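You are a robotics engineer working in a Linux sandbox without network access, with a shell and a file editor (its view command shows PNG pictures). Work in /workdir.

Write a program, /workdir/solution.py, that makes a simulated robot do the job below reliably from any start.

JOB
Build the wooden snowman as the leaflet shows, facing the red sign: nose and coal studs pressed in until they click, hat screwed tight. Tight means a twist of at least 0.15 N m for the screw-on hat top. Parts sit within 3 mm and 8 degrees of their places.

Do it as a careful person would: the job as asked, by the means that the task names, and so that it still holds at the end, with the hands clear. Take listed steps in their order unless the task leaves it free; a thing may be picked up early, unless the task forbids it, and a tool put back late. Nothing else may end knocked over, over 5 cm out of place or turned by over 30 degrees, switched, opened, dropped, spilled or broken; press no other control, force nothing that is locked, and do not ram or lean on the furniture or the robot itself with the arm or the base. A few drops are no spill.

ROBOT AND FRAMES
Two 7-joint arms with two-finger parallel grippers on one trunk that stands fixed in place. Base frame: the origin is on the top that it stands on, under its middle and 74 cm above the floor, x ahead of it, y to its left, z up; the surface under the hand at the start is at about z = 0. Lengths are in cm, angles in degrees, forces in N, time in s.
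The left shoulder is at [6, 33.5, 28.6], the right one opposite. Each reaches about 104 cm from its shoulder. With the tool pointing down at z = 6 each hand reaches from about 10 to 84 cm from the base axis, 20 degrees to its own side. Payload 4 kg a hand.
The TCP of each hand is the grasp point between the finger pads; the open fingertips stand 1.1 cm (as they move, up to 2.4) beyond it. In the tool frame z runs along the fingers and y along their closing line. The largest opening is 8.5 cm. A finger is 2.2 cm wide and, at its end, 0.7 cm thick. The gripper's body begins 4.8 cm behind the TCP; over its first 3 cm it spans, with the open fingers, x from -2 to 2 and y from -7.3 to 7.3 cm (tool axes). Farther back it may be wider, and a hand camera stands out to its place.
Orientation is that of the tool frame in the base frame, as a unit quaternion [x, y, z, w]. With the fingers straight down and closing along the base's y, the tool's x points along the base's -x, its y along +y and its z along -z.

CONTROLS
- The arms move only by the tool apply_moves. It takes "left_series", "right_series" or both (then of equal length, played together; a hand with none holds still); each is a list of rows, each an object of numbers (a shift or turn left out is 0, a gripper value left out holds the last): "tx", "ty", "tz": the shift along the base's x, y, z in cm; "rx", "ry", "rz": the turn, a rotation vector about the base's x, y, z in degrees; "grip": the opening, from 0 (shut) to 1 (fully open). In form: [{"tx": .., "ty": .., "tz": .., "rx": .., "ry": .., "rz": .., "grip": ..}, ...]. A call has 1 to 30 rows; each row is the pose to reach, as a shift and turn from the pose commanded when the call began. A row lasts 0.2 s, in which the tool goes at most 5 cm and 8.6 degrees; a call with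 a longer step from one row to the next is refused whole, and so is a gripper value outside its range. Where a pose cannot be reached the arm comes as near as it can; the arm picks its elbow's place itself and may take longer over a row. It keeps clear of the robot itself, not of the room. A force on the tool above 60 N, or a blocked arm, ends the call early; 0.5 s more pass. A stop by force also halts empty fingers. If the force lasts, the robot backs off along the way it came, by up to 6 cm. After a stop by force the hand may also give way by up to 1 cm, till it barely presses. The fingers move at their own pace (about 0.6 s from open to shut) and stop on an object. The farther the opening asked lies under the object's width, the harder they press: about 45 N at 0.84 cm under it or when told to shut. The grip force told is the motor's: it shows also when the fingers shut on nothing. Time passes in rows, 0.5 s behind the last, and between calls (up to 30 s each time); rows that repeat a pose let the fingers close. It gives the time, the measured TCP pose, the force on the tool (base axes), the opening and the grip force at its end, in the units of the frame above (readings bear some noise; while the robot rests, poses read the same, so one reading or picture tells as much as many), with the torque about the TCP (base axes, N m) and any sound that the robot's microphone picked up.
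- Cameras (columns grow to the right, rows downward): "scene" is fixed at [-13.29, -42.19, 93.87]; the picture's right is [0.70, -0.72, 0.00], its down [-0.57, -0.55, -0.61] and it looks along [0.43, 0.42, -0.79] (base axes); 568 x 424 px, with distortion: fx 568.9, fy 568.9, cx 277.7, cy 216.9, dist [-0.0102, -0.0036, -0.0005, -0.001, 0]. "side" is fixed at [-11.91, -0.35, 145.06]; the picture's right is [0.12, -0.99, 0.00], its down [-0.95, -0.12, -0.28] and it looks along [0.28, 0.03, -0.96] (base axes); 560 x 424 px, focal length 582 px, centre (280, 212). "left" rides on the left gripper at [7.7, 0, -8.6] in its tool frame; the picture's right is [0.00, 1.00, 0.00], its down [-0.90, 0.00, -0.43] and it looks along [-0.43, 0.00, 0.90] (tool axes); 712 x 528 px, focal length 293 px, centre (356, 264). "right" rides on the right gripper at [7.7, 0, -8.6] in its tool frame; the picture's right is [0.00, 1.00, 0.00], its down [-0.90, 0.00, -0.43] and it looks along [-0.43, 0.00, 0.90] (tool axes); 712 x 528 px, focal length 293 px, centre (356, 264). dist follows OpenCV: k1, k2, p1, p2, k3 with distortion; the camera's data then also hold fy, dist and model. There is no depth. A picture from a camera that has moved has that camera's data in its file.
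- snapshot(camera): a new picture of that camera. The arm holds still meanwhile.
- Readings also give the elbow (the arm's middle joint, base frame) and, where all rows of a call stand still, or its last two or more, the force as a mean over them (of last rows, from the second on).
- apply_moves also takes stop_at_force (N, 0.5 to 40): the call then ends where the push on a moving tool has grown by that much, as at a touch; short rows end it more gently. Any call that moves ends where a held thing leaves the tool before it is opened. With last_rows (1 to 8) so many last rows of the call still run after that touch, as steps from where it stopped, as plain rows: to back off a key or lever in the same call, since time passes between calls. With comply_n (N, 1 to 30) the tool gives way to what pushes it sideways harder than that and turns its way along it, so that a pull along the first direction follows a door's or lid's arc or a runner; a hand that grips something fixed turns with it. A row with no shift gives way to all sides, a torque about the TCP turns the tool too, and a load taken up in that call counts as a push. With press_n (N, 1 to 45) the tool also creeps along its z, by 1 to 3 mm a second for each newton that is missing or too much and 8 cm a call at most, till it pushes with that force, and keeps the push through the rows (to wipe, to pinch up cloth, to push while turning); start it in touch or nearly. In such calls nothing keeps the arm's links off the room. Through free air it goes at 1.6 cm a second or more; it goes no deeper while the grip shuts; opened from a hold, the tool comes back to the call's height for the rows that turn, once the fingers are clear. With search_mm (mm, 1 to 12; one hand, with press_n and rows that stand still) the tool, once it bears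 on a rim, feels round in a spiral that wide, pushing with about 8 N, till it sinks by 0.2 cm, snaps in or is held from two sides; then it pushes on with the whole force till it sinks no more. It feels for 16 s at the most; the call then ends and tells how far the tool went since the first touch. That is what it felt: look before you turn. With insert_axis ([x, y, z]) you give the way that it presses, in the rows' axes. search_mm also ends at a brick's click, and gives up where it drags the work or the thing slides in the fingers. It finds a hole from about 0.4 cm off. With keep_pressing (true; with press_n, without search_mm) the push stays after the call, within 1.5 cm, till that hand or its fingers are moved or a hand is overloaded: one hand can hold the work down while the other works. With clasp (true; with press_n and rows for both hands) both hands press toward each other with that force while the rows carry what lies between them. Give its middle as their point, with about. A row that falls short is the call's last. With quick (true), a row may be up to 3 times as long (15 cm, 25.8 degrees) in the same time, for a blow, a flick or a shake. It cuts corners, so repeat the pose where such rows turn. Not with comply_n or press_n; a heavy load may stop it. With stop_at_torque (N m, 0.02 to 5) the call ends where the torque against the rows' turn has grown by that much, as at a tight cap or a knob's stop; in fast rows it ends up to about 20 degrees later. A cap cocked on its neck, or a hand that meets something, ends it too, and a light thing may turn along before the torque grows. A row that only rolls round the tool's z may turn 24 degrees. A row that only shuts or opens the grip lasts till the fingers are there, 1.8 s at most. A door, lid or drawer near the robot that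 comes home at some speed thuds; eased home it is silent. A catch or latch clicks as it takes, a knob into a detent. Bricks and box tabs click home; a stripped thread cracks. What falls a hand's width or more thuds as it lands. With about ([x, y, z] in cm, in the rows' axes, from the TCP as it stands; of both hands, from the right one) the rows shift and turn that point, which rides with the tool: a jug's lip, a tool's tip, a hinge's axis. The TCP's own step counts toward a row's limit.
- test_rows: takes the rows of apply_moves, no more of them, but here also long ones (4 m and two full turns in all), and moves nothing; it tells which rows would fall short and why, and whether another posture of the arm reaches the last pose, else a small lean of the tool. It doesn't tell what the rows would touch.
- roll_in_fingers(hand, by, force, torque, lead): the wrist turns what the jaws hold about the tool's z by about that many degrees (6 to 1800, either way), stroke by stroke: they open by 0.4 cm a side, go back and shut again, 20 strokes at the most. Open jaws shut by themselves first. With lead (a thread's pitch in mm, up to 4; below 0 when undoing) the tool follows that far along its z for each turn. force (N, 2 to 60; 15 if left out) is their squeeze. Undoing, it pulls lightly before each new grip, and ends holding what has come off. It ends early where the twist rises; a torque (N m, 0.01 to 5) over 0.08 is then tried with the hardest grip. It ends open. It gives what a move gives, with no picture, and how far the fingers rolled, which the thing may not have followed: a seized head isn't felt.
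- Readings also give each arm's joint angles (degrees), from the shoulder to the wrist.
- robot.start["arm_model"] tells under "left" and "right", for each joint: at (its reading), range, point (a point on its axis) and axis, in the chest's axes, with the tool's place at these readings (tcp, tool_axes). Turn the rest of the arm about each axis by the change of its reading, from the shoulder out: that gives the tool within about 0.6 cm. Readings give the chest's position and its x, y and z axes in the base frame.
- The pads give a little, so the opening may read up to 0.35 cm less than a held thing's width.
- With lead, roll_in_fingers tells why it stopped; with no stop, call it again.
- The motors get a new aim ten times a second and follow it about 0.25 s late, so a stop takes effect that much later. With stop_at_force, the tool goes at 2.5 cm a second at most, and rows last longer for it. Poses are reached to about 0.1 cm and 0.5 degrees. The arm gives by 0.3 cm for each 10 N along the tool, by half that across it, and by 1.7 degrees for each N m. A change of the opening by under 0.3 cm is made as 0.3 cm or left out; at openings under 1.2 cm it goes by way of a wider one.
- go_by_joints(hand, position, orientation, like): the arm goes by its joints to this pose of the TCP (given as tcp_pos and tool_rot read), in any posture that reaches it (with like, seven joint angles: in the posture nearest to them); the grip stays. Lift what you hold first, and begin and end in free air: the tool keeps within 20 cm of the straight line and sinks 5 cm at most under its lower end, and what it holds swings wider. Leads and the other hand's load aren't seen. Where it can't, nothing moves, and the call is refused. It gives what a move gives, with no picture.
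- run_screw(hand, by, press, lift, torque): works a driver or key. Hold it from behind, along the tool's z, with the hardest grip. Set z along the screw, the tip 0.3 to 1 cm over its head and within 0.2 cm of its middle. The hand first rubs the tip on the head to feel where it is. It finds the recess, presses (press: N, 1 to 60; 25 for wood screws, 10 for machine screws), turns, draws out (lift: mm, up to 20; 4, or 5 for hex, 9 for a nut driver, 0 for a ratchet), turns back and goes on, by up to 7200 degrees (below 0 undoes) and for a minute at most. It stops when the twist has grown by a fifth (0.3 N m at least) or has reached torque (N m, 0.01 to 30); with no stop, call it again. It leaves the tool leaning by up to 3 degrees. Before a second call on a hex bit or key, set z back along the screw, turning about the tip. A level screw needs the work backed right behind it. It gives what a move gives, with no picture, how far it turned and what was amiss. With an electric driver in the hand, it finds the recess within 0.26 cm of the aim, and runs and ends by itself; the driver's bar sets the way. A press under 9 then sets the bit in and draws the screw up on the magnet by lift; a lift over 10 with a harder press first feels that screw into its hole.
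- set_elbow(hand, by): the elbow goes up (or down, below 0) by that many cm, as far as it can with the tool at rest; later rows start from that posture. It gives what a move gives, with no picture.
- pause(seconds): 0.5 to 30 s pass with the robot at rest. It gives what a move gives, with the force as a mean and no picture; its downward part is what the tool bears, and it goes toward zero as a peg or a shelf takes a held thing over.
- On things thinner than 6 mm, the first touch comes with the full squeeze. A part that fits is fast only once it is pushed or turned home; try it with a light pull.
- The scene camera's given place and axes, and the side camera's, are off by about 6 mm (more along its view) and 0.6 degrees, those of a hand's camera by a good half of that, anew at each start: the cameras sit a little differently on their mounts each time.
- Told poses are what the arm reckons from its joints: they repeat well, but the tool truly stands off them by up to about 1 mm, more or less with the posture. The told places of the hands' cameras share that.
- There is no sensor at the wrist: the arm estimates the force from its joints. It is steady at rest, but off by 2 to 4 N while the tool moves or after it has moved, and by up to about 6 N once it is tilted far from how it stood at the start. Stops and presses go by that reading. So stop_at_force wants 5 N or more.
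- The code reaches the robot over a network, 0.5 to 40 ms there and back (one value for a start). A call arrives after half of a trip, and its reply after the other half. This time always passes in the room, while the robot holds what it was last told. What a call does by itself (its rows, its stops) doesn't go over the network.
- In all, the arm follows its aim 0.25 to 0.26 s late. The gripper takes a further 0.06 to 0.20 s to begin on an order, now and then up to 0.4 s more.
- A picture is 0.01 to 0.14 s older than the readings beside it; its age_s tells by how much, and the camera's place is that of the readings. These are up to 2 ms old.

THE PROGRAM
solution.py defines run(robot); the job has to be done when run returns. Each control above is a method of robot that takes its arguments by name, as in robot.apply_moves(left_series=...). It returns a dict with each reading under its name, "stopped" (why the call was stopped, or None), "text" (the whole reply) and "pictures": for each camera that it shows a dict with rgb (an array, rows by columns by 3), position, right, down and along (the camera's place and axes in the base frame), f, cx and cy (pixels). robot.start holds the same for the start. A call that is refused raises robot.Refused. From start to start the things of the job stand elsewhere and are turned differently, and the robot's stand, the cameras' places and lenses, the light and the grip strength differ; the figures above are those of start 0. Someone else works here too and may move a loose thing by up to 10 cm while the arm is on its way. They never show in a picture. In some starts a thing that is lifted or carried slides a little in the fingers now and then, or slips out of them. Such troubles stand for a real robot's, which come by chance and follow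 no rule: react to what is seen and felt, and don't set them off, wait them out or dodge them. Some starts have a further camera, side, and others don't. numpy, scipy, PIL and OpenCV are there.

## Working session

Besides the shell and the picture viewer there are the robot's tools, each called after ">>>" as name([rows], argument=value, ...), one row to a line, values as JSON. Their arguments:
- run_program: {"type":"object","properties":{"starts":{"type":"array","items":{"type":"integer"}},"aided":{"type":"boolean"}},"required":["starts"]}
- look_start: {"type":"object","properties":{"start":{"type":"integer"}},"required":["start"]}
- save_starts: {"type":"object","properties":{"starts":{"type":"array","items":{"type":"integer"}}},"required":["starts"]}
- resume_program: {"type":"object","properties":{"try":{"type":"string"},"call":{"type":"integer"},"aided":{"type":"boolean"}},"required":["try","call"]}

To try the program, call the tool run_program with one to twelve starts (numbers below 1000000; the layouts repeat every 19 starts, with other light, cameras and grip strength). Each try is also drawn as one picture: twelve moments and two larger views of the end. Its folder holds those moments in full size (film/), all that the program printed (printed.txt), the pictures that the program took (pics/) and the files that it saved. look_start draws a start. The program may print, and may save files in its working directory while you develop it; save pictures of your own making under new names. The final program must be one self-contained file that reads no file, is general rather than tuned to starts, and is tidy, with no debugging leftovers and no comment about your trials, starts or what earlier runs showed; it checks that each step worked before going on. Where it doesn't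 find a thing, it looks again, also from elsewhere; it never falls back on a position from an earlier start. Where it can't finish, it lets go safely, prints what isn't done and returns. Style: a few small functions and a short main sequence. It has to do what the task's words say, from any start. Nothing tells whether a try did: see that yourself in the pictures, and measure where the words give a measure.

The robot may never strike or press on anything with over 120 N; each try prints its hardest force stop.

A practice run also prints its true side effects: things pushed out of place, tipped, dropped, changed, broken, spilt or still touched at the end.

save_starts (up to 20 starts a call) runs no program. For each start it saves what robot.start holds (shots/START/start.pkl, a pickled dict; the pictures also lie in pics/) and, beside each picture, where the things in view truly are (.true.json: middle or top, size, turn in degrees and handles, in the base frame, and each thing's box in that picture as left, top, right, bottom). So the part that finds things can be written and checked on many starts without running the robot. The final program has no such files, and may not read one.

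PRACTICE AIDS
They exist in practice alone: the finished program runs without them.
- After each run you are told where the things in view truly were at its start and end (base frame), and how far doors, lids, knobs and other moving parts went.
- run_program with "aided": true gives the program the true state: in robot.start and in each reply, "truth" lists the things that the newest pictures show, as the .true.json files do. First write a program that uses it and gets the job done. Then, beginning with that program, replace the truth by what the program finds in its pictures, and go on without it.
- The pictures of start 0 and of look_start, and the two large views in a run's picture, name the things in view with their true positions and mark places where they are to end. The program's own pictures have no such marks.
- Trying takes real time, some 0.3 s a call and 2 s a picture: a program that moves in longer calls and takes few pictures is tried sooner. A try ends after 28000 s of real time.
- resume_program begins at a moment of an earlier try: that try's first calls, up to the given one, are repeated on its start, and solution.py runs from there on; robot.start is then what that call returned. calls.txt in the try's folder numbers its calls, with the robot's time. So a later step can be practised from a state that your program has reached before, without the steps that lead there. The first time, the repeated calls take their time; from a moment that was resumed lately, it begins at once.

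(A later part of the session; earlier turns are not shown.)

```bash
cd /workdir; ls; wc -l src/*; diff -r src /tmp/src_033 && echo same; cat src/h_job.py
```

```text
dev
pics
runs
shots
solution.py
src
start0
   85 src/a_geom.py
  146 src/b_robot.py
  122 src/c_kit.py
   96 src/d_arm.py
   61 src/e_cell.py
  235 src/f_1look.py
  193 src/f_2find.py
  239 src/f_3eyes.py
  284 src/g_plan.py
  519 src/h_job.py
 1980 total
same
# ---------------------------------------------------------------- looking about

def survey(cell):
    """Looks over the whole table from above, each time from other places, and finds what is missing."""
    for arm in sorted(cell.arms, key=is_parked):
        for x, y in ((38, 28), (14, 28), (24, 2)):
            point = [x, y * SIDE[arm.hand], 0] + cell.chance.normal(0, 1 + 60 * cell.daring, 3) * (X + Y)
            cell.eyes.look(view(cell, point, Z - 0.25 * X, 42, [arm]))
    cell.eyes.find(6)
    cell.clutter = clutter(cell, cell.eyes.pictures[-6:])


def search(cell, name):
    """Looks for a thing from two sides where it was last; failing that, everywhere."""
    if name in cell.eyes.lost and PICTURES_NEEDED.get(name, 1) <= 2 and cell.setbacks[name] % 3 < 2:
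        point = cell.eyes.lost[name] * (X + Y) + 3 * Z
        for side in (1, -1):
            cell.eyes.look(view(cell, point, [-0.4, 0.5 * side, 1], 23 if name in PUSH_FITS else 32))
        del cell.eyes.lost[name]
        cell.eyes.find(2, max(0.7 - 0.1 * cell.setbacks[name], 0.4) * CONVINCING)
    else:
        survey(cell)
    if name not in cell.things:
        raise Trouble(f'the {kind(name)} is not in sight')


def face(cell, name):
    """Looks at a ball from its front, going round it till the front shows; tells whether it did."""
    ball = cell.things[name]
    front = ball.pose[:3, 0] * (X + Y) if ball.base else -X
    for count, yaw in enumerate((0, 100, -100, 180), 1):
        middle = apply(ball.pose, BALLS[name][1] / 2 * Z)
        cell.eyes.look(view(cell, middle, apply(turn(Z, yaw), front) + 0.55 * Z, 21), name)
        if cell.eyes.orient(ball, count):
            return True
    if ball.base:
        straighten(cell, name)
        raise Trouble(f'the front of the {name} ball is not in sight')
    return False


def inspect(cell, name):
    """Measures the finished snowman anew, from its front and from both sides."""
    cell.eyes.stir(*SEATS)
    for yaw, distance in ((-60, 27), (0, 27), (60, 27), (20, 40)):
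        pose = cell.things[name].pose @ turn(Z, yaw)
        cell.eyes.look(view(cell, apply(pose, 10 * Z), pose[:3, 0] + 0.6 * Z, distance), *SEATS)
    cell.inspected = True


# ---------------------------------------------------------------- taking and putting down

def widths_of(arm):
    return arm.width, arm.width + LOOSE


def plan_delivery(cell, part, goal):
    """The best way for a held part to a goal; its index is that of the roll."""
    arm, rolls = part.base, ROLLS if goal.any_roll else ROLLS[:1]
    paths, costs = delivering(cell, arm, goal.pose @ rolls @ inv(part.local), goal)
    return best_way(cell, paths, widths_of(arm), costs=costs, arms=[arm])


def close_in(arm, tool, name):
    """Brings open fingers round a part, feeling for what may be in the way."""
    arm.move(tool @ shift(0, 0, (inv(tool) @ arm.pose)[2, 3] + 1))
    if not arm.move(tool, touch=12):
        raise Trouble(f'something is in the way to the {kind(name)}')
    arm.move(tool)


def take(cell, name, plan):
    """Looks at a part from just before it, grips it and lifts it."""
    (way, grip, hold), part = plan, cell.things[name]
    arm = reach(cell, way, min(hold.width + SPARE, OPEN), f'to the {kind(name)}')
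    planned, lift = part.pose @ grip, lift_of(part)
    cell.eyes.look(arm, name)
    if differ(part.pose @ grip, planned, 0.8, 10):
        raise Trouble(f'the {kind(name)} does not lie as it seemed to')
    close_in(arm, part.pose @ grip, name)
    arm.fingers(0)
    if abs(arm.width - hold.width) > 0.4:
        cell.eyes.forget(name)
        raise Trouble(f'the fingers missed the {kind(name)}')
    arm.held_width, arm.way_out, arm.course, arm.attempts = arm.width, None, [], 0
    local = inv(arm.pose) @ part.pose
    cell.fastened.discard(name)
    cell.eyes.put(name, arm, shift(-apply(local, hold.height * Z)[1] * Y) @ local, cell.eyes.roll_doubt(part) < 15)
    arm.step(lift, speed=5)


def handiness(cell, name, spots):
    """How good places are for a part to lie in: with room all round, near, and easy to reach."""
    others = [thing.body() for thing in cell.things.values() if thing.name != name]
    spheres = np.vstack([TRUNK, cell.clutter, [[*cell.site[:3, 3], DISC + 4]]] + others)
    spheres = spheres[spheres[:, 2] < 12]
    room = (norm(spots[:, None, :2] - spheres[:, :2], axis=-1) - spheres[:, 3]).min(1)
    cramped = np.maximum(29 - norm(abs(spots[:, :2]) - shoulder('left')[:2], axis=1), 0)
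    merit = np.minimum(room, 8) - 2 * np.maximum(3.5 - room, 0) - 0.3 * cramped - abs(spots[:, :2] - [30, -5]) @ [0.1, 0.06]
    return merit - 0.06 * norm(spots - cell.things[name].pose[:3, 3], axis=1) + cell.chance.normal(0, 0.3, len(spots))


def rests(cell, name):
    """Goals for putting a part down, the better ones first; if it is due, first those that it can be fetched from."""
    if name == 'stand':
        return [Goal(cell.site @ shift(0.05 * Z), LIFT * Z, False)]
    spots, goals = block(range(25 if name in BALLS else 16, 44, 3), range(-36, 40, 3), 0), []
    spots = spots[np.argsort(-handiness(cell, name, spots))]
    now = round(angle(cell.things[name].pose[:3, 2], Z), -1)
    tilts = *sorted(RESTS[kind(name)], key=lambda tilt: abs(tilt - now) * (name not in ON_ROD)), now
    for tilt, (attempt, drop) in itertools.product(dict.fromkeys(tilts), enumerate(6 * [0.05] + 3 * [0.4] + 3 * [0.9])):
        yaw = cell.chance.uniform(0, 360) if tilt else 180
        pose = shift(spots[int(attempt ** 1.6)]) @ turn(Z, yaw) @ turn(Y, tilt) @ shift(-HOLDS[kind(name)][0].height * Z)
        goals.append(Goal(grounded(name, pose, drop), LIFT * Z, bool(tilt or attempt or name not in BALLS)))
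    due = all(map(cell.is_seated, list(SEATS)[:list(SEATS).index(name)])) and 'stand' in cell.things
    return itertools.chain((goal for goal in goals if due and plan_fetch(cell, Thing(name, None, goal.pose))), goals)


def put_down(cell, name, *preferred):
    part = cell.things[name]
    arm = part.base
    for goal in itertools.chain(preferred, rests(cell, name)):
        way = plan_delivery(cell, part, goal)
        if way:
            break
    reach(cell, way, widths_of(arm)[1], f'to put the {kind(name)} down')
    arm.move(shift(-0.25 * Z) @ way.path[-1], touch=7)
    cell.eyes.put(name, None, grounded(name, part.pose), roll_known=False)
    back_out(cell, arm)
    cell.eyes.look(view(cell, part.pose[:3, 3], Z - 0.4 * X, 32 if name == 'stand' else 22), name)


def plan_push(cell, part, count=12000):
    """The best of many chance strokes of shut fingers that begin just behind a part and push it toward more room."""
    body, chance, tools = part.body(), cell.chance, VIEWS[48:] @ shift(0, 0, -fingertip(0))
    tools[:, 2, 3] += lowest(part.name, part.pose) + 0.25 - hand_gaps(tools, 0, TRUNK)[1].min(1)
    spots, pushes = body[:, :3] * (X + Y), chance.choice(ring(1, 0, 72), count)
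    aims = chance.choice(spots, count) + chance.uniform(-0.6, 0.6, (count, 1)) * np.cross(pushes, Z)
    behind = (((aims[:, None] - spots) * pushes[:, None]).sum(-1) + body[:, 3]).max(1) + chance.uniform(1, 1.8, count)
    starts = shift(aims - behind[:, None] * pushes) @ chance.choice(tools, count)
    paths = np.concatenate([approach(starts, -4 * starts[:, :3, 2]), approach(starts, 7 * pushes)[:, ::-1]], 1)
    askew = abs(np.cross(aims - spots.mean(0), pushes)[:, 2])
    costs = 0.15 * askew - 0.1 * handiness(cell, part.name, spots.mean(0) + 6 * pushes)
    clear = np.flatnonzero(hand_gaps(starts, 0, body)[0].min(1) > 0.2)
    for tried in np.array_split(clear[np.argsort(costs[clear])], 6):
        if way := best_way(cell, paths[tried], [0], [part.name], costs[tried]):
            return way
    return None


def nudge(cell, name):
    """Pushes a loose part a little way. It has to be sought anew then, and also if no push is possible."""
    part = cell.things[name]
    way = plan_push(cell, part) if name in SEATS and part.base is None else None
    try:
        arm = reach(cell, way, 0, f'to get at the {kind(name)}')
        cell.eyes.look(arm, name)
    finally:
        cell.eyes.forget(name)
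    if arm.move(way.path[0] @ shift(4 * Z), touch=8):
        arm.move(way.path[-1], touch=8)
    arm.way_out = arm.pose[:3, 3] - 4 * arm.pose[:3, 2], 0


def set_aside(cell, name):
    """Moves a part to where it's out of the way or easier to take."""
    for goal in rests(cell, name):
        plan = plan_transfer(cell, cell.things[name], goal, HOLDS[kind(name)])
        if plan:
            take(cell, name, plan)
            return put_down(cell, name, goal)
    nudge(cell, name)
    raise Trouble(f'the {kind(name)} could not be gripped as it lay')


# ---------------------------------------------------------------- building

MOST_ATTEMPTS = 3


def stop_gap(name):
    """How far from its seat a part's straight way in ends."""
    return 0.75 if name == 'hat' else 0.2 if name in ('tree', *PUSH_FITS) else 0.05


def seat_goal(cell, name, spare):
    """A part's goal that much short of the end of its way in."""
    seat, gap = cell.seat(name), stop_gap(name) + spare
    way = (SEATS[name].depth + 2.2 - gap) * seat[:3, 2]
    return Goal(seat @ shift(gap * Z), way, name not in BALLS, SEATS[name].base in BALLS)


def plan_fetch(cell, part):
    return plan_transfer(cell, part, seat_goal(cell, part.name, 0.1), HOLDS[kind(part.name)][:1])


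def is_accessible(cell, name, skip):
    """Whether a hand has room at a part's seat once these things are gone."""
    hold, goal, pose = HOLDS[kind(name)][0], seat_goal(cell, name, 0.1), grounded(name, turn(Y, RESTS[kind(name)][0]))
    arounds = [around for tilt in hold.tilts if (around := grips(name, pose, hold, tilt)) is not None]
    return any(delivery_merit(cell, arm, around, goal, hold, skip).max() > 0.3 for around in arounds for arm in cell.arms)


def loose_parts(cell, place):
    """The parts that lie loose, and how far they are from a place, the nearest first."""
    gaps = {name: (norm(thing.body()[:, :2] - place[:2], axis=1) - thing.body()[:, 3]).min()
            for name, thing in cell.things.items() if name in SEATS and thing.base is None}
    return dict(sorted(gaps.items(), key=lambda item: item[1]))


def in_the_way(cell, site):
    """The loose parts that lie where the stand and the fingers need room; a tall one needs more."""
    return [name for name, gap in loose_parts(cell, site[:3, 3]).items()
            if gap < DISC + 1 + cell.things[name].body()[:, 2].max()]


def choose_site(cell, name):
    """Settles where the stand is to be: turned a little to the right arm, with room for a hand on either side."""
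    trial, stand = copy.copy(cell), Thing(name, None, SAME)
    trial.things = {each: thing for each, thing in cell.things.items() if each not in PARTS}
    fixed = np.vstack([cell.clutter] + [thing.body() for thing in trial.things.values()])
    trial.things.update({each: Thing(each, stand, SEATS[each].pose) for each in ON_ROD}, stand=stand)

    def merit(site):
        room = (norm(fixed[:, :2] - site[:2, 3], axis=1) - fixed[:, 3]).min() - DISC
        return min(room, 5) - len(in_the_way(cell, site)) - abs(site[:2, 3] - [32, 14]) @ [0.3, 0.1]

    sites = sorted(shift(block(range(26, 38), range(2, 25), 0)), key=merit, reverse=True)
    for site, yaw in itertools.product(sites, (200, 190, 210)):
        cell.site = stand.local = site @ turn(Z, yaw)
        if all(is_accessible(trial, each, ()) for each in PUSH_FITS):
            return
    cell.site = sites[0] @ turn(Z, 200)


def set_up(cell, name):
    """Clears the stand's site, then moves the stand there."""
    blocking = in_the_way(cell, cell.site)
    set_aside(cell, blocking[0] if blocking else name)


def hindrance(cell, name):
    """The part that has to be moved before one can be fetched: a loose one that bars its seat, else that part itself."""
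    loose = [name] + [each for each in loose_parts(cell, cell.site[:3, 3]) if each != name]
    return next((each for count, each in enumerate(loose, 1) if is_accessible(cell, name, loose[:count])), name)


def fetch(cell, name):
    """Takes a part so that it can go to its seat; where no grip allows that, it is first laid elsewhere.

    So is a stud that lies on wood, where its peg doesn't show.
    """
    if kind(name) == 'stud' and lowest(name, cell.things[name].pose) > PLATE / 2:
        set_aside(cell, name)
        return cell.eyes.forget(name)
    known = name not in BALLS or cell.eyes.roll_doubt(cell.things[name]) < 15 or face(cell, name)
    plan = (known or cell.setbacks[name] % 2 == 0) and plan_fetch(cell, cell.things[name])
    if not plan and cell.eyes.swap(name):
        plan = plan_fetch(cell, cell.things[name])
    if plan:
        return take(cell, name, plan)
    cell.setbacks[name] += 1
    set_aside(cell, hindrance(cell, name))


def line_up(cell, name, aim):
    """Brings a held part just before its rod or hole, watched from the side by the other hand.

    A finger hides most of the hat from there, so that is first seen through the gap between the fingers.
    """
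    part, depth, seat = cell.things[name], SEATS[name].depth, cell.seat(name)
    arm, planned = part.base, aim(depth)
    beyond = apply(seat, [1, 1, 0] * (inv(seat) @ arm.pose)[:3, 2]) - seat[:3, 3]
    sides = np.outer([1, -1], arm.pose[:3, 1]) + beyond + 0.22 * (Z + seat[:3, 2])
    cell.eyes.unsettle(part)
    if name == 'hat':
        cell.eyes.look(view(cell, apply(part.pose, Z), np.outer([1, -1], arm.pose[:3, 0]) + 0.2 * Z, 25))
    helper = view(cell, apply(seat, (depth + 1) * Z), sides, 25)
    for gap in (1.4, 0.7, 0.25):
        cell.eyes.look(helper, SEATS[name].base)
        cell.eyes.look(arm)
        if differ(aim(depth), planned, 1.2, 9):
            raise Trouble(f'the {kind(name)} has shifted in the fingers')
        arm.move(aim(depth + gap), speed=5)


def slide_in(cell, name, aim):
    """Moves a part that is lined up to its seat. On a rim that takes the push it feels for the way in."""
    part, axis = cell.things[name], cell.seat(name)[:3, 2]
    arm, end, depth = part.base, stop_gap(name), SEATS[name].depth

    def left():
        return (part.pose[:3, 3] - cell.seat(name)[:3, 3]) @ axis - end

    free = arm.move(aim(max(depth - 1.4, end)), touch=8)
    if name == 'hat':
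        return
    if name in PUSH_FITS or not free:
        arm.press(-axis, 9)
    if left() + end > depth - 0.5:
        arm.press(-axis, 9, search_mm=3.5)
    for _ in range(6 if name in ON_ROD else 3):
        if left() < 0.2 or arm.step(-left() * axis, touch=10):
            break


def confirm(cell, name, watcher, arm, grip):
    """Sees that a part has stayed where it was let go. One that lies on a finger instead is caught, to be laid down."""
    try:
        cell.eyes.look(watcher, name)
    except Trouble:
        arm.fingers(0)
        if arm.width > 0.4:
            arm.held_width, arm.attempts = arm.width, MOST_ATTEMPTS
            cell.eyes.put(name, arm, grip)
        raise


def insert(cell, name):
    """Puts a held part on its rod or into its hole, lets go, and sees that it is there."""
    part, seat, end = cell.things[name], SEATS[name], stop_gap(name)
    arm, helper = part.base, cell.other(part.base)
    way, arm.attempts = plan_delivery(cell, part, seat_goal(cell, name, 0.4)), arm.attempts + 1
    if way is None or arm.attempts > MOST_ATTEMPTS:
        return put_down(cell, name)

    def aim(gap):
        return cell.seat(name) @ shift(gap * Z) @ ROLLS[way.index] @ inv(part.local)

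    reach(cell, way, widths_of(arm)[1], f'to the place of the {kind(name)}')
    line_up(cell, name, aim)
    if seat.base in BALLS:
        hold_stand(cell, helper)
    slide_in(cell, name, aim)
    cell.eyes.stir(name)
    cell.eyes.look(arm if seat.base in BALLS else helper)
    offset = inv(cell.seat(name)) @ part.pose
    log('   offset', offset[:3, 3], '%.1f' % angle(offset[:3, 2], Z))  # DEBUG
    if norm(offset[:3, 3] - end * Z) > 0.45:
        raise Trouble(f'the {kind(name)} did not go in')
    if name == 'hat':
        hold_stand(cell, helper)
        arm.roll(360, TIGHT)
    grip, rest = part.local, shift(np.clip(offset[2, 3], 0, 1) * (name in FASTENED) * Z) @ turn(Z, heading(offset[:, 0]))
    cell.eyes.put(name, cell.things[seat.base], seat.pose @ rest, roll_known=False)
    back_out(cell, arm)
    back_out(cell, helper)
    cell.eyes.stir(*BALLS if name == 'brim' else ())
    if name != 'hat':
        confirm(cell, name, helper if seat.base == 'stand' else arm, arm, grip)


def straighten(cell, name):
    """Turns a ball on the rod toward the sign."""
    ball, hold = cell.things[name], HOLDS[name][0]
    back = turn(Z, -np.clip(heading(ball.local[:, 0]), -50, 50))
    around = np.concatenate([shift(hold.height * Z) @ ROLLS[::2] @ lean(0, tilt) for tilt in (0, 42, -57, -70, -85)])
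    around = around @ shift(0, 0, 1 - fingertip(hold.width))
    before, after = ball.pose @ around, ball.pose @ back @ around
    paths = np.concatenate([approach(before, -6 * before[:, :3, 2]), approach(after, -6 * after[:, :3, 2])[:, ::-1]], 1)
    way = best_way(cell, paths, (hold.width, hold.width + SPARE), [name])
    arm = reach(cell, way, hold.width + SPARE, f'to turn the {name} ball')
    cell.eyes.look(arm, name)
    close_in(arm, ball.pose @ around[way.index], name)
    arm.fingers(0)
    arm.move(ball.pose @ back @ around[way.index])
    arm.way_out = way.path[-1, :3, 3], hold.width + SPARE
    cell.eyes.put(name, ball.base, ball.local @ back)
    back_out(cell, arm)
    cell.eyes.stir(*BALLS)


def click_in(cell, name):
    """Pinches a stud or the nose home against the back of its ball."""
    ball = cell.things[SEATS[name].base]
    radius, height = BALLS[ball.name]
    span = 2 * radius + length(name) - SEATS[name].depth
    around = np.array([lean(yaw, tilt) for yaw in (90, -90) for tilt in range(-50, -91, -8)])
    around = shift(span / 2 + 0.1 - radius, 0, height / 2) @ around @ shift(0, 0, 0.9 - fingertip(span))
    tools = ball.pose @ around
    way = best_way(cell, approach(tools, -6 * tools[:, :3, 2]), (span, OPEN), [ball.name, name])
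    arm = reach(cell, way, OPEN, f'to press the {kind(name)} in')
    cell.eyes.look(arm, name)
    close_in(arm, ball.pose @ around[way.index], name)
    for width in (span + 0.1, span - 0.3, 0):
        arm.fingers(width)
        if arm.reply.get('heard'):
            break
    home = arm.reply.get('heard') == 'snap' and arm.width < span + 0.2 or -0.25 < arm.width - span < 0.05
    if home:
        cell.fastened.add(name)
        cell.eyes.put(name, ball, SEATS[name].pose)
    back_out(cell, arm)
    cell.eyes.stir()
    cell.eyes.look(arm, name)
    if not home:
        raise Trouble(f'the {kind(name)} did not click')


def hold_stand(cell, arm):
    """Presses the stand to the table with the edge of shut fingers: by the hat once that is tight, else by the disc."""
    on_disc = [turn(Z, yaw) @ shift(6.1, 0, PLATE) @ lean(aside, tilt)
               for yaw in range(30, 360, 30) for aside in (-30, 0, 30) for tilt in (-48, -60)]
    on_hat = [SEATS['hat'].pose @ shift(length('hat') * Z) @ lean(yaw, tilt)
              for yaw in range(0, 360, 15) for tilt in (-50, -35, -20, 0, 20, 35)]
    tools = cell.things['stand'].pose @ shift(0.4 * Z) @ np.array(on_disc + on_hat * ('hat' in cell.fastened))
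    tools = tools @ shift(np.outer(np.sign(tools[:, 2, 0].round(1)), PAD * X) - fingertip(0) * Z)
    way = best_way(cell, approach(tools, -4 * tools[:, :3, 2]), [0], costs=tools[:, 2, 3] < 10, arms=[arm])
    reach(cell, way, 0, 'to hold the stand')
    arm.move(way.path[-1], touch=8)
    arm.lean_on(38 if way.index >= len(on_disc) else 25)


def screw_tight(cell, name):
    """One hand holds the stand while the other screws the hat down."""
    hat, hold = cell.things[name], HOLDS[name][0]
    around = grips(name, hat.pose, hold, 0)
    way = best_way(cell, approach(hat.pose @ around, 5 * Z), (hold.width, hold.width + SPARE), [name])
    arm = reach(cell, way, hold.width + SPARE, 'to the hat')
    hold_stand(cell, cell.other(arm))
    cell.eyes.stir()
    cell.eyes.look(arm, name)
    close_in(arm, hat.pose @ around[way.index], name)
    tight = any(arm.roll(900, TIGHT) for _ in range(4))
    cell.eyes.put(name, hat.base, SEATS[name].pose)
    back_out(cell, arm)
    back_out(cell, cell.other(arm))
    cell.eyes.stir()
    cell.eyes.look(view(cell, hat.pose[:3, 3], 0.3 * Z - X, 22), name)
    if not tight:
        raise Trouble('the hat is not tight')
    cell.fastened.add(name)


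# ---------------------------------------------------------------- the job

MOST_STEPS, MOST_SETBACKS = 240, 15


def is_off(part):
    """Whether a seated part is farther from its place than is allowed."""
    offset = part.offset()
    return norm(offset[:3, 3]) > 0.28 or angle(offset[:3, 2], Z) > 7.5


def need(cell, name):
    """The action that a part needs next; None if it is done."""
    part = cell.things.get(name)
    if part is None:
        return search
    if name == 'stand':
        if cell.site is None:
            return choose_site
        return set_up if part.base or differ(part.pose, cell.site, 1.5, 10) and not cell.is_seated('big') else None
    if not cell.is_seated(name):
        return insert if part.base else fetch
    if name in BALLS and not cell.is_seated('hat'):
        return face if cell.eyes.roll_doubt(part) > 2.5 else straighten if abs(heading(part.local[:, 0])) > 3 else None
    if name in FASTENED and (name not in cell.fastened or is_off(part)):
        return screw_tight if name == 'hat' else click_in
    return fetch if name not in ON_ROD and is_off(part) else None


def next_step(cell):
    """The leaflet's next step, unless a hand has to be emptied or something lost has to be found first."""
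    steps = [(action, name) for name in PARTS if (action := need(cell, name))]
    if steps and (steps[0][0] is insert or 'stand' not in cell.things):
        return steps[0]
    unload = [(put_down, cell.load(arm).name) for arm in cell.arms if cell.load(arm)]
    seek = [(search, name) for name in THINGS if cell.eyes.is_missing(name) and cell.setbacks[name] < 3]
    return next(iter(unload + seek + steps + [(inspect, 'stand')] * (not cell.inspected)), None)


def let_go(cell):
    """Notes what has slipped out of the fingers, and gets the hands out of tight places."""
    for arm in cell.arms:
        if cell.load(arm) and arm.held_width is None:
            cell.eyes.forget(cell.load(arm).name)
            arm.fingers(arm.width + 1)
    for arm in sorted(cell.arms, key=lambda arm: arm.leaning):
        back_out(cell, arm)


def build(cell):
    """Takes step after step till all is done, or till one part has failed too often."""
    name = 'stand'
    for _ in range(MOST_STEPS):
        try:
            let_go(cell)
            step = next_step(cell)
            if step is None or cell.setbacks[step[1]] >= MOST_SETBACKS:
                return
            action, name = step
            cell.inspected, cell.daring = False, 0.02 * min(cell.setbacks[name], 6)
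            action(cell, name)
        except (Trouble, cell.robot.Refused) as trouble:
            print(f'{name}: {trouble}')
            cell.setbacks[name] += 1
            cell.eyes.stir(name)


def clear_away(cell):
    """Puts down what the hands still hold, and parks the arms."""
    for arm in 4 * cell.arms:
        try:
            let_go(cell)
            if cell.load(arm):
                put_down(cell, cell.load(arm).name)
            park(cell, arm)
        except (Trouble, cell.robot.Refused) as trouble:
            print(trouble)


def run(robot):
    cell = Cell(robot)
    build(cell)
    clear_away(cell)
    undone = [name for name in PARTS if need(cell, name)]
    print(f'not done: {", ".join(undone)}' if undone else 'the snowman is built')
```

```bash
cd /workdir; cat src/g_plan.py src/d_arm.py
```

```text
# ---------------------------------------------------------------- planning moves

Way = namedtuple('Way', 'value arm index path joints')
# Where a part is to go, from what way off, whether its roll is free, and whether the other hand needs room there.
Goal = namedtuple('Goal', 'pose way any_roll helped', defaults=[False])
ROLLS = turn(Z, np.arange(0, 360, 7.5))
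VIEWS = np.concatenate([ROLLS[::2] @ lean(0, tilt) for tilt in range(-90, 60, 15)])
# Where a point may show to a hand's camera: ahead, between the open fingers, or to a side; and what each costs.
SIGHTS, SIGHT_COSTS = unit([[-.2, 0, 1], [-.62, 0, 1], [-.25, .7, 1], [-.25, -.7, 1]]), np.array([0, .15, .3, .3])
HOVER, LIFT = 8.0, 3.5
SPARE, LOOSE = 1.4, 0.8


def parking(arm):
    pose = shift(10, 62 * SIDE[arm.hand], 38) @ lean(-90 * SIDE[arm.hand], 0)
    return pose, posture(arm.hand, pose, 0, False)[0]


def is_parked(arm):
    return norm(arm.pose[:3, 3] - parking(arm)[0][:3, 3]) < 2


def approach(tools, way):
    """Straight paths that end at these tool poses and begin that far away."""
    shares = np.linspace(1, 0, min(int(norm(way, axis=-1).max() / 1.2), 8) + 2)
    return shift(shares[:, None] * np.reshape(way, (-1, 1, 3))) @ tools[:, None]


def rate(cell, arm, paths, widths, skip=()):
    """For each path of tool poses: how roomy and easy it is (up to 1; below 0: impossible), and its first posture."""
    spheres = cell.obstacles(arm, skip, planning=True)
    near = spheres[norm(spheres[:, :3] - paths[:, -1, :3, 3].mean(0), axis=1) - spheres[:, 3] < 55]
    merit, joints = np.ones(len(paths)), np.zeros((len(paths), 7))
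    for tools in paths.swapaxes(0, 1)[::-1]:
        for width in widths:
            able = merit > 0
            room, height = hand_gaps(tools[able], width, near)
            tips, rest = room[:, :4].min(1), np.minimum(room, height)[:, 4:].min(1)
            clear = (tips > 0.08) & (rest > 0.15) & (height.min(1) > 0.08)
            value = 0.4 * np.minimum(tips / 0.8, 1) + 0.6 * np.minimum(rest / 1.8, 1)
            merit[able] = np.minimum(merit[able], np.where(clear, value, -1))
    able = merit > 0
    if able.any():
        few = np.unique(np.linspace(0, paths.shape[1] - 1, 4).round().astype(int))
        ease, joints[able] = best_postures(arm.hand, paths[able][:, few], spheres, arm.joints)
        merit[able] = np.where(ease > 0, (merit[able] + ease) / 2, -1)
    return merit, joints


def crossing(cell, arm, tools):
    """The cost of reaching across the table, and past the other arm while that is at work."""
    wrists, other = tools[:, :3] @ [0, 0, -HAND, 1], cell.other(arm)
    cost = 0.005 * np.maximum(-SIDE[arm.hand] * heading((wrists - shoulder(arm.hand)).T) - 45, 0)
    past = SIDE[arm.hand] * (apply(other.pose, -HAND * Z)[1] - wrists[:, 1]) + 25
    return cost + 0.025 * np.maximum(past, 0) * cell.is_busy(other)


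def pick_best(cell, arm, paths, merit, joints, costs):
    value = merit - costs - crossing(cell, arm, paths[:, -1]) - 0.07 * is_parked(arm)
    value = value + cell.chance.normal(0, 0.015 + cell.daring, len(merit))
    index = np.argmax(np.where(merit > 0, value, -np.inf))
    return [Way(value[index], arm, index, paths[index], joints[index])] if merit[index] > 0 else []


def best_of(ways):
    return max(ways, key=lambda way: way.value, default=None)


def best_way(cell, paths, widths, skip=(), costs=0, arms=None):
    """The best arm and path among these; None if none is possible."""
    return best_of([way for arm in arms or cell.arms
                    for way in pick_best(cell, arm, paths, *rate(cell, arm, paths, widths, skip), costs)])


def grips(name, pose, hold, tilt):
    """Tool poses in a part's frame, all round its axis; the first comes from above, its fingertips off the ground."""
    yaw, plumb = heading(-pose[2, :2] * np.sign(tilt + 0.1)), angle(pose[:3, 2], Z)
    tilt = np.sign(tilt) * plumb if abs(abs(tilt) - plumb) < 8 else tilt
    tool = pose @ shift(0, 0, hold.height) @ lean(yaw, tilt)
    spare, side, down = tool[2, 3] - max(lowest(name, pose), 0) - hold.ledge - 0.13, abs(tool[2, 0]), -tool[2, 2]
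    if down < 0.3:
        return None
    edge = PAD if side < 0.05 else np.clip((spare - hold.depth * down) / side, min(spare / (side + down), PAD), PAD)
    depth = min(hold.depth, (spare - edge * side) / down)
    if min(edge, depth) < 0.18:
        return None
    return ROLLS @ inv(pose) @ tool @ shift(np.sign(tool[2, 0]) * (PAD - edge), 0, depth - fingertip(hold.width))


def lift_of(part):
    """The way that a part is lifted: out of its hole, or straight up."""
    return LIFT * (part.pose[:3, 2] if isinstance(part.base, Thing) else Z)


def delivering(cell, arm, tools, goal):
    """The paths on which these tool poses bring a part to its goal, and their costs."""
    barring = np.maximum(SIDE[arm.hand] * tools[:, 1, 2] - 0.15, 0)
    return approach(tools, goal.way), crossing(cell, arm, tools) + 2 * barring * goal.helped


def delivery_merit(cell, arm, around, goal, hold, skip):
    """How well an arm can bring a part to its goal with each of these grips; below 0: not at all."""
    paths, costs = delivering(cell, arm, goal.pose @ around, goal)
    merit = rate(cell, arm, paths, (hold.width, hold.width + LOOSE), skip)[0]
    return np.where((merit > 0) & (costs < 0.7), np.maximum(merit - costs, 0.01), -1)


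def plan_transfer(cell, part, goal, holds):
    """How to take a part so that it can be brought to a goal: the way to it, the grip and the hold."""
    name, pose, lift, best, cost = part.name, part.pose, lift_of(part), None, 0
    for hold, tilt in [(hold, tilt) for hold in holds for tilt in hold.tilts]:
        around = grips(name, pose, hold, tilt)
        if around is None or best and best[0].value > 0.9 - cost:
            continue
        level = abs((pose @ around)[:, 2, 1]) < 0.15
        tools, widths = pose @ around[level], (hold.width, min(hold.width + SPARE, OPEN))
        paths = np.concatenate([approach(tools, -HOVER * tools[:, :3, 2]), approach(tools, lift)[:, ::-1]], 1)
        for arm in cell.arms if level.any() else ():
            merit, joints = rate(cell, arm, paths, widths, [name])
            if merit.max() > 0:
                ends = delivery_merit(cell, arm, around, goal, hold, [name])
                merit = np.minimum(merit, ends.max() if goal.any_roll else ends[level])
            for found in pick_best(cell, arm, paths, merit, joints, cost):
                if best is None or found.value > best[0].value:
                    best = found, around[level][found.index], hold
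        cost += 0.08 * (best is not None)
    return best


def clearance(cell, arm, spheres, postures):
    """The room that the arm, the hand and its load have in each posture, and where TCP and wrist are."""
    tools, elbow, wrist = forward(arm.hand, postures)
    room, load = np.minimum(*hand_gaps(tools, arm.width, spheres)).min(1), cell.load(arm)
    room = np.minimum(room, arm_gap(arm.hand, tools, elbow, wrist, spheres) + 1)
    if load:
        body = placed(load.local, BODIES[kind(load.name)])
        centres = carried(tools, body[:, :3])
        room = np.minimum(room, (centres[..., 2] - body[:, 3]).min(1))
        for i, part in enumerate(centres):
            near = spheres[norm(spheres[:, :3] - part[0], axis=1) - spheres[:, 3] < 20]
            gaps = norm(part[:, None] - near[:, :3], axis=-1) - near[:, 3] - body[:, 3:]
            room[i] = gaps.min(initial=room[i])
    return room, np.c_[tools[:, :3, 3], wrist / 3]


def between(corners, degrees):
    legs = [np.linspace(a, b, int((abs(b - a) * JOINT_EFFORT).max() / degrees) + 2)[1:]
            for a, b in zip(corners, corners[1:]) if abs(b - a).max() > 0.5]
    return np.vstack([corners[:1]] + legs)


def displaced(hand, joints, way, back=0):
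    """The posture with the tool shifted and drawn back, as far as the arm gets."""
    for share in (1, 0.7, 0.4):
        pose = shift(share * way) @ forward(hand, joints)[0] @ shift(0, 0, -share * back)
        found = nearest_posture(hand, pose, joints) if norm(way) + back else None
        if found is not None and joint_margin(found) > 0:
            return found
    return joints


def arches(cell, arm, ends):
    """Ever higher ways between two postures; with a load, side steps are tried before more height."""
    places = forward(arm.hand, ends)[0][:, :3, 3]
    for height, attempt in itertools.product(range(3, 39, 5), range(8 if cell.load(arm) else 2)):
        tops = [displaced(arm.hand, end, max(height - place[2], 0) * Z, cell.chance.uniform(0, 6) * (attempt > 0))
                for end, place in zip(ends, places)]
        middle = np.mean(tops, axis=0)
        aside = forward(arm.hand, np.array(tops))[0][:, :3, 3].mean(0) + cell.chance.normal(0, [11, 11, 2])
        middle = displaced(arm.hand, middle, (aside - forward(arm.hand, middle)[0][:3, 3]) * (attempt > 0))
        yield [ends[0], tops[0], middle, tops[1], ends[1]]


def grown_way(cell, arm, ends, is_free):
    """A way between two postures, by growing a tree of free moves from either end till they meet."""
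    trees = [[ends[0]]], [[ends[1]]]
    for attempt in range(400):
        order = trees[::1 if attempt % 2 else -1]
        target = order[0][cell.chance.integers(len(order[0]))][-1] + cell.chance.normal(0, 6, 7)
        target = displaced(arm.hand, target, cell.chance.normal(0, 10, 3) + 4 * Z, cell.chance.uniform(0, 8))
        tips = []
        for tree in order:
            branch = min(tree, key=lambda branch: abs(branch[-1] - target) @ JOINT_EFFORT)
            line = between([branch[-1], target], 2.5)
            reached = np.cumprod(is_free(line)).sum()
            tips.append(branch + [line[max(reached - 1, 0)]])
            tree += tips[-1:] * int(reached > 2)
            met, target = reached == len(line), tips[-1][-1]
        if met:
            first, last = tips[::1 if attempt % 2 else -1]
            return first + last[-2::-1]
    raise Trouble(f'there is no free way for the {arm.hand} arm')


def route(cell, arm, joints):
    """Postures that lead to these joint angles clear of everything; near both ends the room may be less."""
    start, spheres = nearest_posture(arm.hand, arm.pose, arm.joints), cell.obstacles(arm)
    ends = np.array([arm.joints if start is None else start, joints])
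    rooms, places = clearance(cell, arm, spheres, ends)

    def is_free(postures, wanted=1.2):
        room, where = clearance(cell, arm, spheres, postures)
        needed = np.minimum((rooms + 0.1 * norm(where[:, None] - places, axis=-1)).min(1) - 0.2, wanted)
        return (room > needed) & (joint_margin(postures) > min(joint_margin(ends[0]), -4) - 1)

    for corners in arches(cell, arm, ends):
        if is_free(between(corners, 2.5), 1.8).all():
            return corners
    log('   tree search')  # DEBUG
    corners, short = grown_way(cell, arm, ends, is_free), []
    while corners:
        farthest = next((i for i in range(len(corners) - 1, 1, -1) if is_free(between(corners[:i + 1:i], 2.5)).all()), 1)
        short, corners = short + corners[:1], corners[farthest:]
    return short


def drive(cell, arm, corners):
    """Follows a route in hops, short ones with a load."""
    for joints in between(corners, 20 if cell.load(arm) else 55)[1:]:
        arm.hop(forward(arm.hand, joints)[0], joints)


def park(cell, arm):
    """Takes an arm out of the way; if the other one bars its way, that one goes first."""
    if is_parked(arm):
        return
    try:
        corners = route(cell, arm, parking(arm)[1])
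    except Trouble:
        drive(cell, cell.other(arm), route(cell, cell.other(arm), parking(cell.other(arm))[1]))
        corners = route(cell, arm, parking(arm)[1])
    drive(cell, arm, corners)


def reach(cell, way, width, purpose):
    """Brings an arm to the start of a way, the other one parked, and notes where it will go and how it gets out."""
    if way is None:
        raise Trouble(f'there is no way {purpose}')
    arm, empty = way.arm, cell.load(way.arm) is None
    if not cell.is_busy(cell.other(arm)):
        park(cell, cell.other(arm))
    if empty:
        arm.fingers(min(width, arm.width))
    drive(cell, arm, route(cell, arm, way.joints))
    if norm(arm.pose[:3, 3] - way.path[0, :3, 3]) > 0.5:
        arm.move(way.path[0])
    if empty:
        arm.fingers(width)
    ahead = [nearest_posture(arm.hand, tool, arm.joints) for tool in way.path[[len(way.path) // 2, -1]]]
    arm.way_out, arm.course = (way.path[0, :3, 3], width), [joints for joints in ahead if joints is not None]
    return arm


def back_out(cell, arm):
    """Withdraws a hand the way that it came, opened unless it carries something. A load that sticks is let go."""
    (place, width), arm.way_out, arm.course = arm.way_out or (None, 0), None, []
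    arm.ease()
    if place is None or cell.load(arm) and any(arm.step(place - arm.pose[:3, 3], touch=9) for _ in range(2)):
        return
    if cell.load(arm):
        cell.eyes.forget(cell.load(arm).name)
    arm.fingers(max(width, arm.width))
    if norm(place - arm.pose[:3, 3]) > 0.5:
        arm.step(place - arm.pose[:3, 3], speed=8)


def view(cell, point, directions, distance, arms=None):
    """Brings a free hand to where its camera sees a point from about one of these directions; returns its arm."""
    arms = arms or [arm for arm in cell.arms if not cell.is_busy(arm)]
    sights, turns = np.divmod(np.arange(len(SIGHTS) * len(VIEWS)), len(VIEWS))
    tools = shift(point) @ VIEWS[turns] @ shift(-CAMERA - distance * SIGHTS[sights])
    backs = unit(tools[:, :3] @ [*CAMERA, 1] - point)
    off = np.arccos(np.clip((backs @ unit(np.reshape(directions, (-1, 3))).T).max(1), -1, 1))
    spheres = cell.obstacles(arms[0], planning=True)
    spheres = spheres[norm(spheres[:, :3] - point, axis=1) - spheres[:, 3] < distance]
    hidden = sum((norm(point + far * backs[:, None] - spheres[:, :3], axis=-1) < spheres[:, 3]).any(1)
                 for far in np.geomspace(3.5, distance, 9))
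    costs = 2 * off ** 2 + 0.2 * hidden + SIGHT_COSTS[sights]
    for tried in np.array_split(np.argsort(costs), 3):
        if way := best_way(cell, approach(tools[tried], Z / 2), [2, OPEN], costs=costs[tried], arms=arms):
            break
    arm = reach(cell, way, way and (OPEN if sights[tried[way.index]] == 1 else way.arm.width), 'to look there')
    arm.way_out, arm.course = None, []
    return arm
# ---------------------------------------------------------------- one arm

class Arm:
    """Moves one arm from the pose that it reads, and raises Trouble where a move goes wrong."""

    def __init__(self, cell, hand):
        self.cell, self.robot, self.hand = cell, cell.robot, hand
        self.held_width = self.way_out = self.base = None
        self.course, self.attempts, self.leaning = [], 0, False
        self.bias = self.local = SAME
        self.miss = np.zeros(3)
        self.note(self.robot.start)

    @property
    def pose(self):
        return self.bias @ self.reading @ self.local

    def note(self, reply):
        def get(reading):
            return np.array(reply[f'{self.hand}_{reading}'])
        self.reply = reply
        self.reading = pose_of(get('tcp_pos'), Rotation.from_quat(get('tool_rot')).as_matrix())
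        self.joints, self.width = get('joint angles'), float(get('gripper_width'))

    def read(self, reply):
        """Notes the readings of both arms, and whether a hand has lost its load."""
        for arm in self.cell.arms:
            arm.note(reply)
        for arm in self.cell.arms:
            if arm.held_width is not None and arm.width < 0.6 * arm.held_width:
                arm.held_width = None
                raise Trouble('the part slipped out of the fingers')

    def rows(self, rows, **options):
        self.read(self.robot.apply_moves(**{f'{self.hand}_series': rows}, **options))

    def move(self, pose, speed=15, touch=None):
        """Goes straight to a pose, in cm a second. With touch (N) it tells whether it got there untouched.

        Rows count from the last order, so most of what the arm missed that by is not made up for again.
        """
        change = np.r_[pose[:3, 3] - self.pose[:3, 3] + 0.7 * self.miss, rotation_vector(pose @ inv(self.pose))]
        count = min(int(max(norm(change[:3]) / (0.2 * speed), norm(change[3:]) / 6)) + 1, 29)
        keys = 'tx', 'ty', 'tz', 'rx', 'ry', 'rz'
        rows = [dict(zip(keys, (change * min(i / count, 1)).tolist())) for i in range(1, count + 2)]
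        self.miss = np.zeros(3)
        self.rows(rows, **({'stop_at_force': touch} if touch else {}))
        if touch and self.reply['stopped']:
            return False
        self.check(pose)
        self.miss = np.clip(self.pose[:3, 3] - pose[:3, 3], -0.12, 0.12)
        return True

    def step(self, way, **options):
        return self.move(shift(way) @ self.pose, **options)

    def hop(self, pose, joints):
        """Goes to a pose by the joints, to keep the posture that was planned."""
        quaternion, self.miss = Rotation.from_matrix(pose[:3, :3]).as_quat(), np.zeros(3)
        try:
            self.read(self.robot.go_by_joints(hand=self.hand, position=pose[:3, 3].tolist(),
                                              orientation=quaternion.tolist(), like=joints.tolist()))
            self.check(pose)
        except self.robot.Refused:
            self.move(pose)

    def check(self, pose):
        if self.reply['stopped']:
            raise Trouble(f'the {self.hand} arm was stopped: {self.reply["stopped"]}')
        if differ(self.pose, pose, 1.6, 5):
            raise Trouble(f'the {self.hand} arm fell short')

    def fingers(self, width):
        self.held_width = None
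        if abs(min(width, OPEN) - self.width) > 0.25:
            self.rows([{'grip': min(width / OPEN, 1)}] * 2)

    def press(self, way, force, **options):
        self.rows([{}] * 3, press_n=force, insert_axis=unit(way).tolist(), **options)

    def lean_on(self, force):
        """Presses straight down, and keeps that up till ease is called."""
        self.leaning = True
        self.press(-Z, force, keep_pressing=True)

    def ease(self):
        if self.leaning:
            self.leaning = False
            self.rows([{'tz': 1}, {'tz': 2}, {'tz': 2}])

    def roll(self, degrees, torque):
        """Screws what lies between the fingers in, and tells whether the twist rose to that torque."""
        self.held_width = None
        self.read(self.robot.roll_in_fingers(hand=self.hand, by=degrees, force=15, torque=torque, lead=PITCH))
        return 'torque asked' in (self.reply['stopped'] or '')
```

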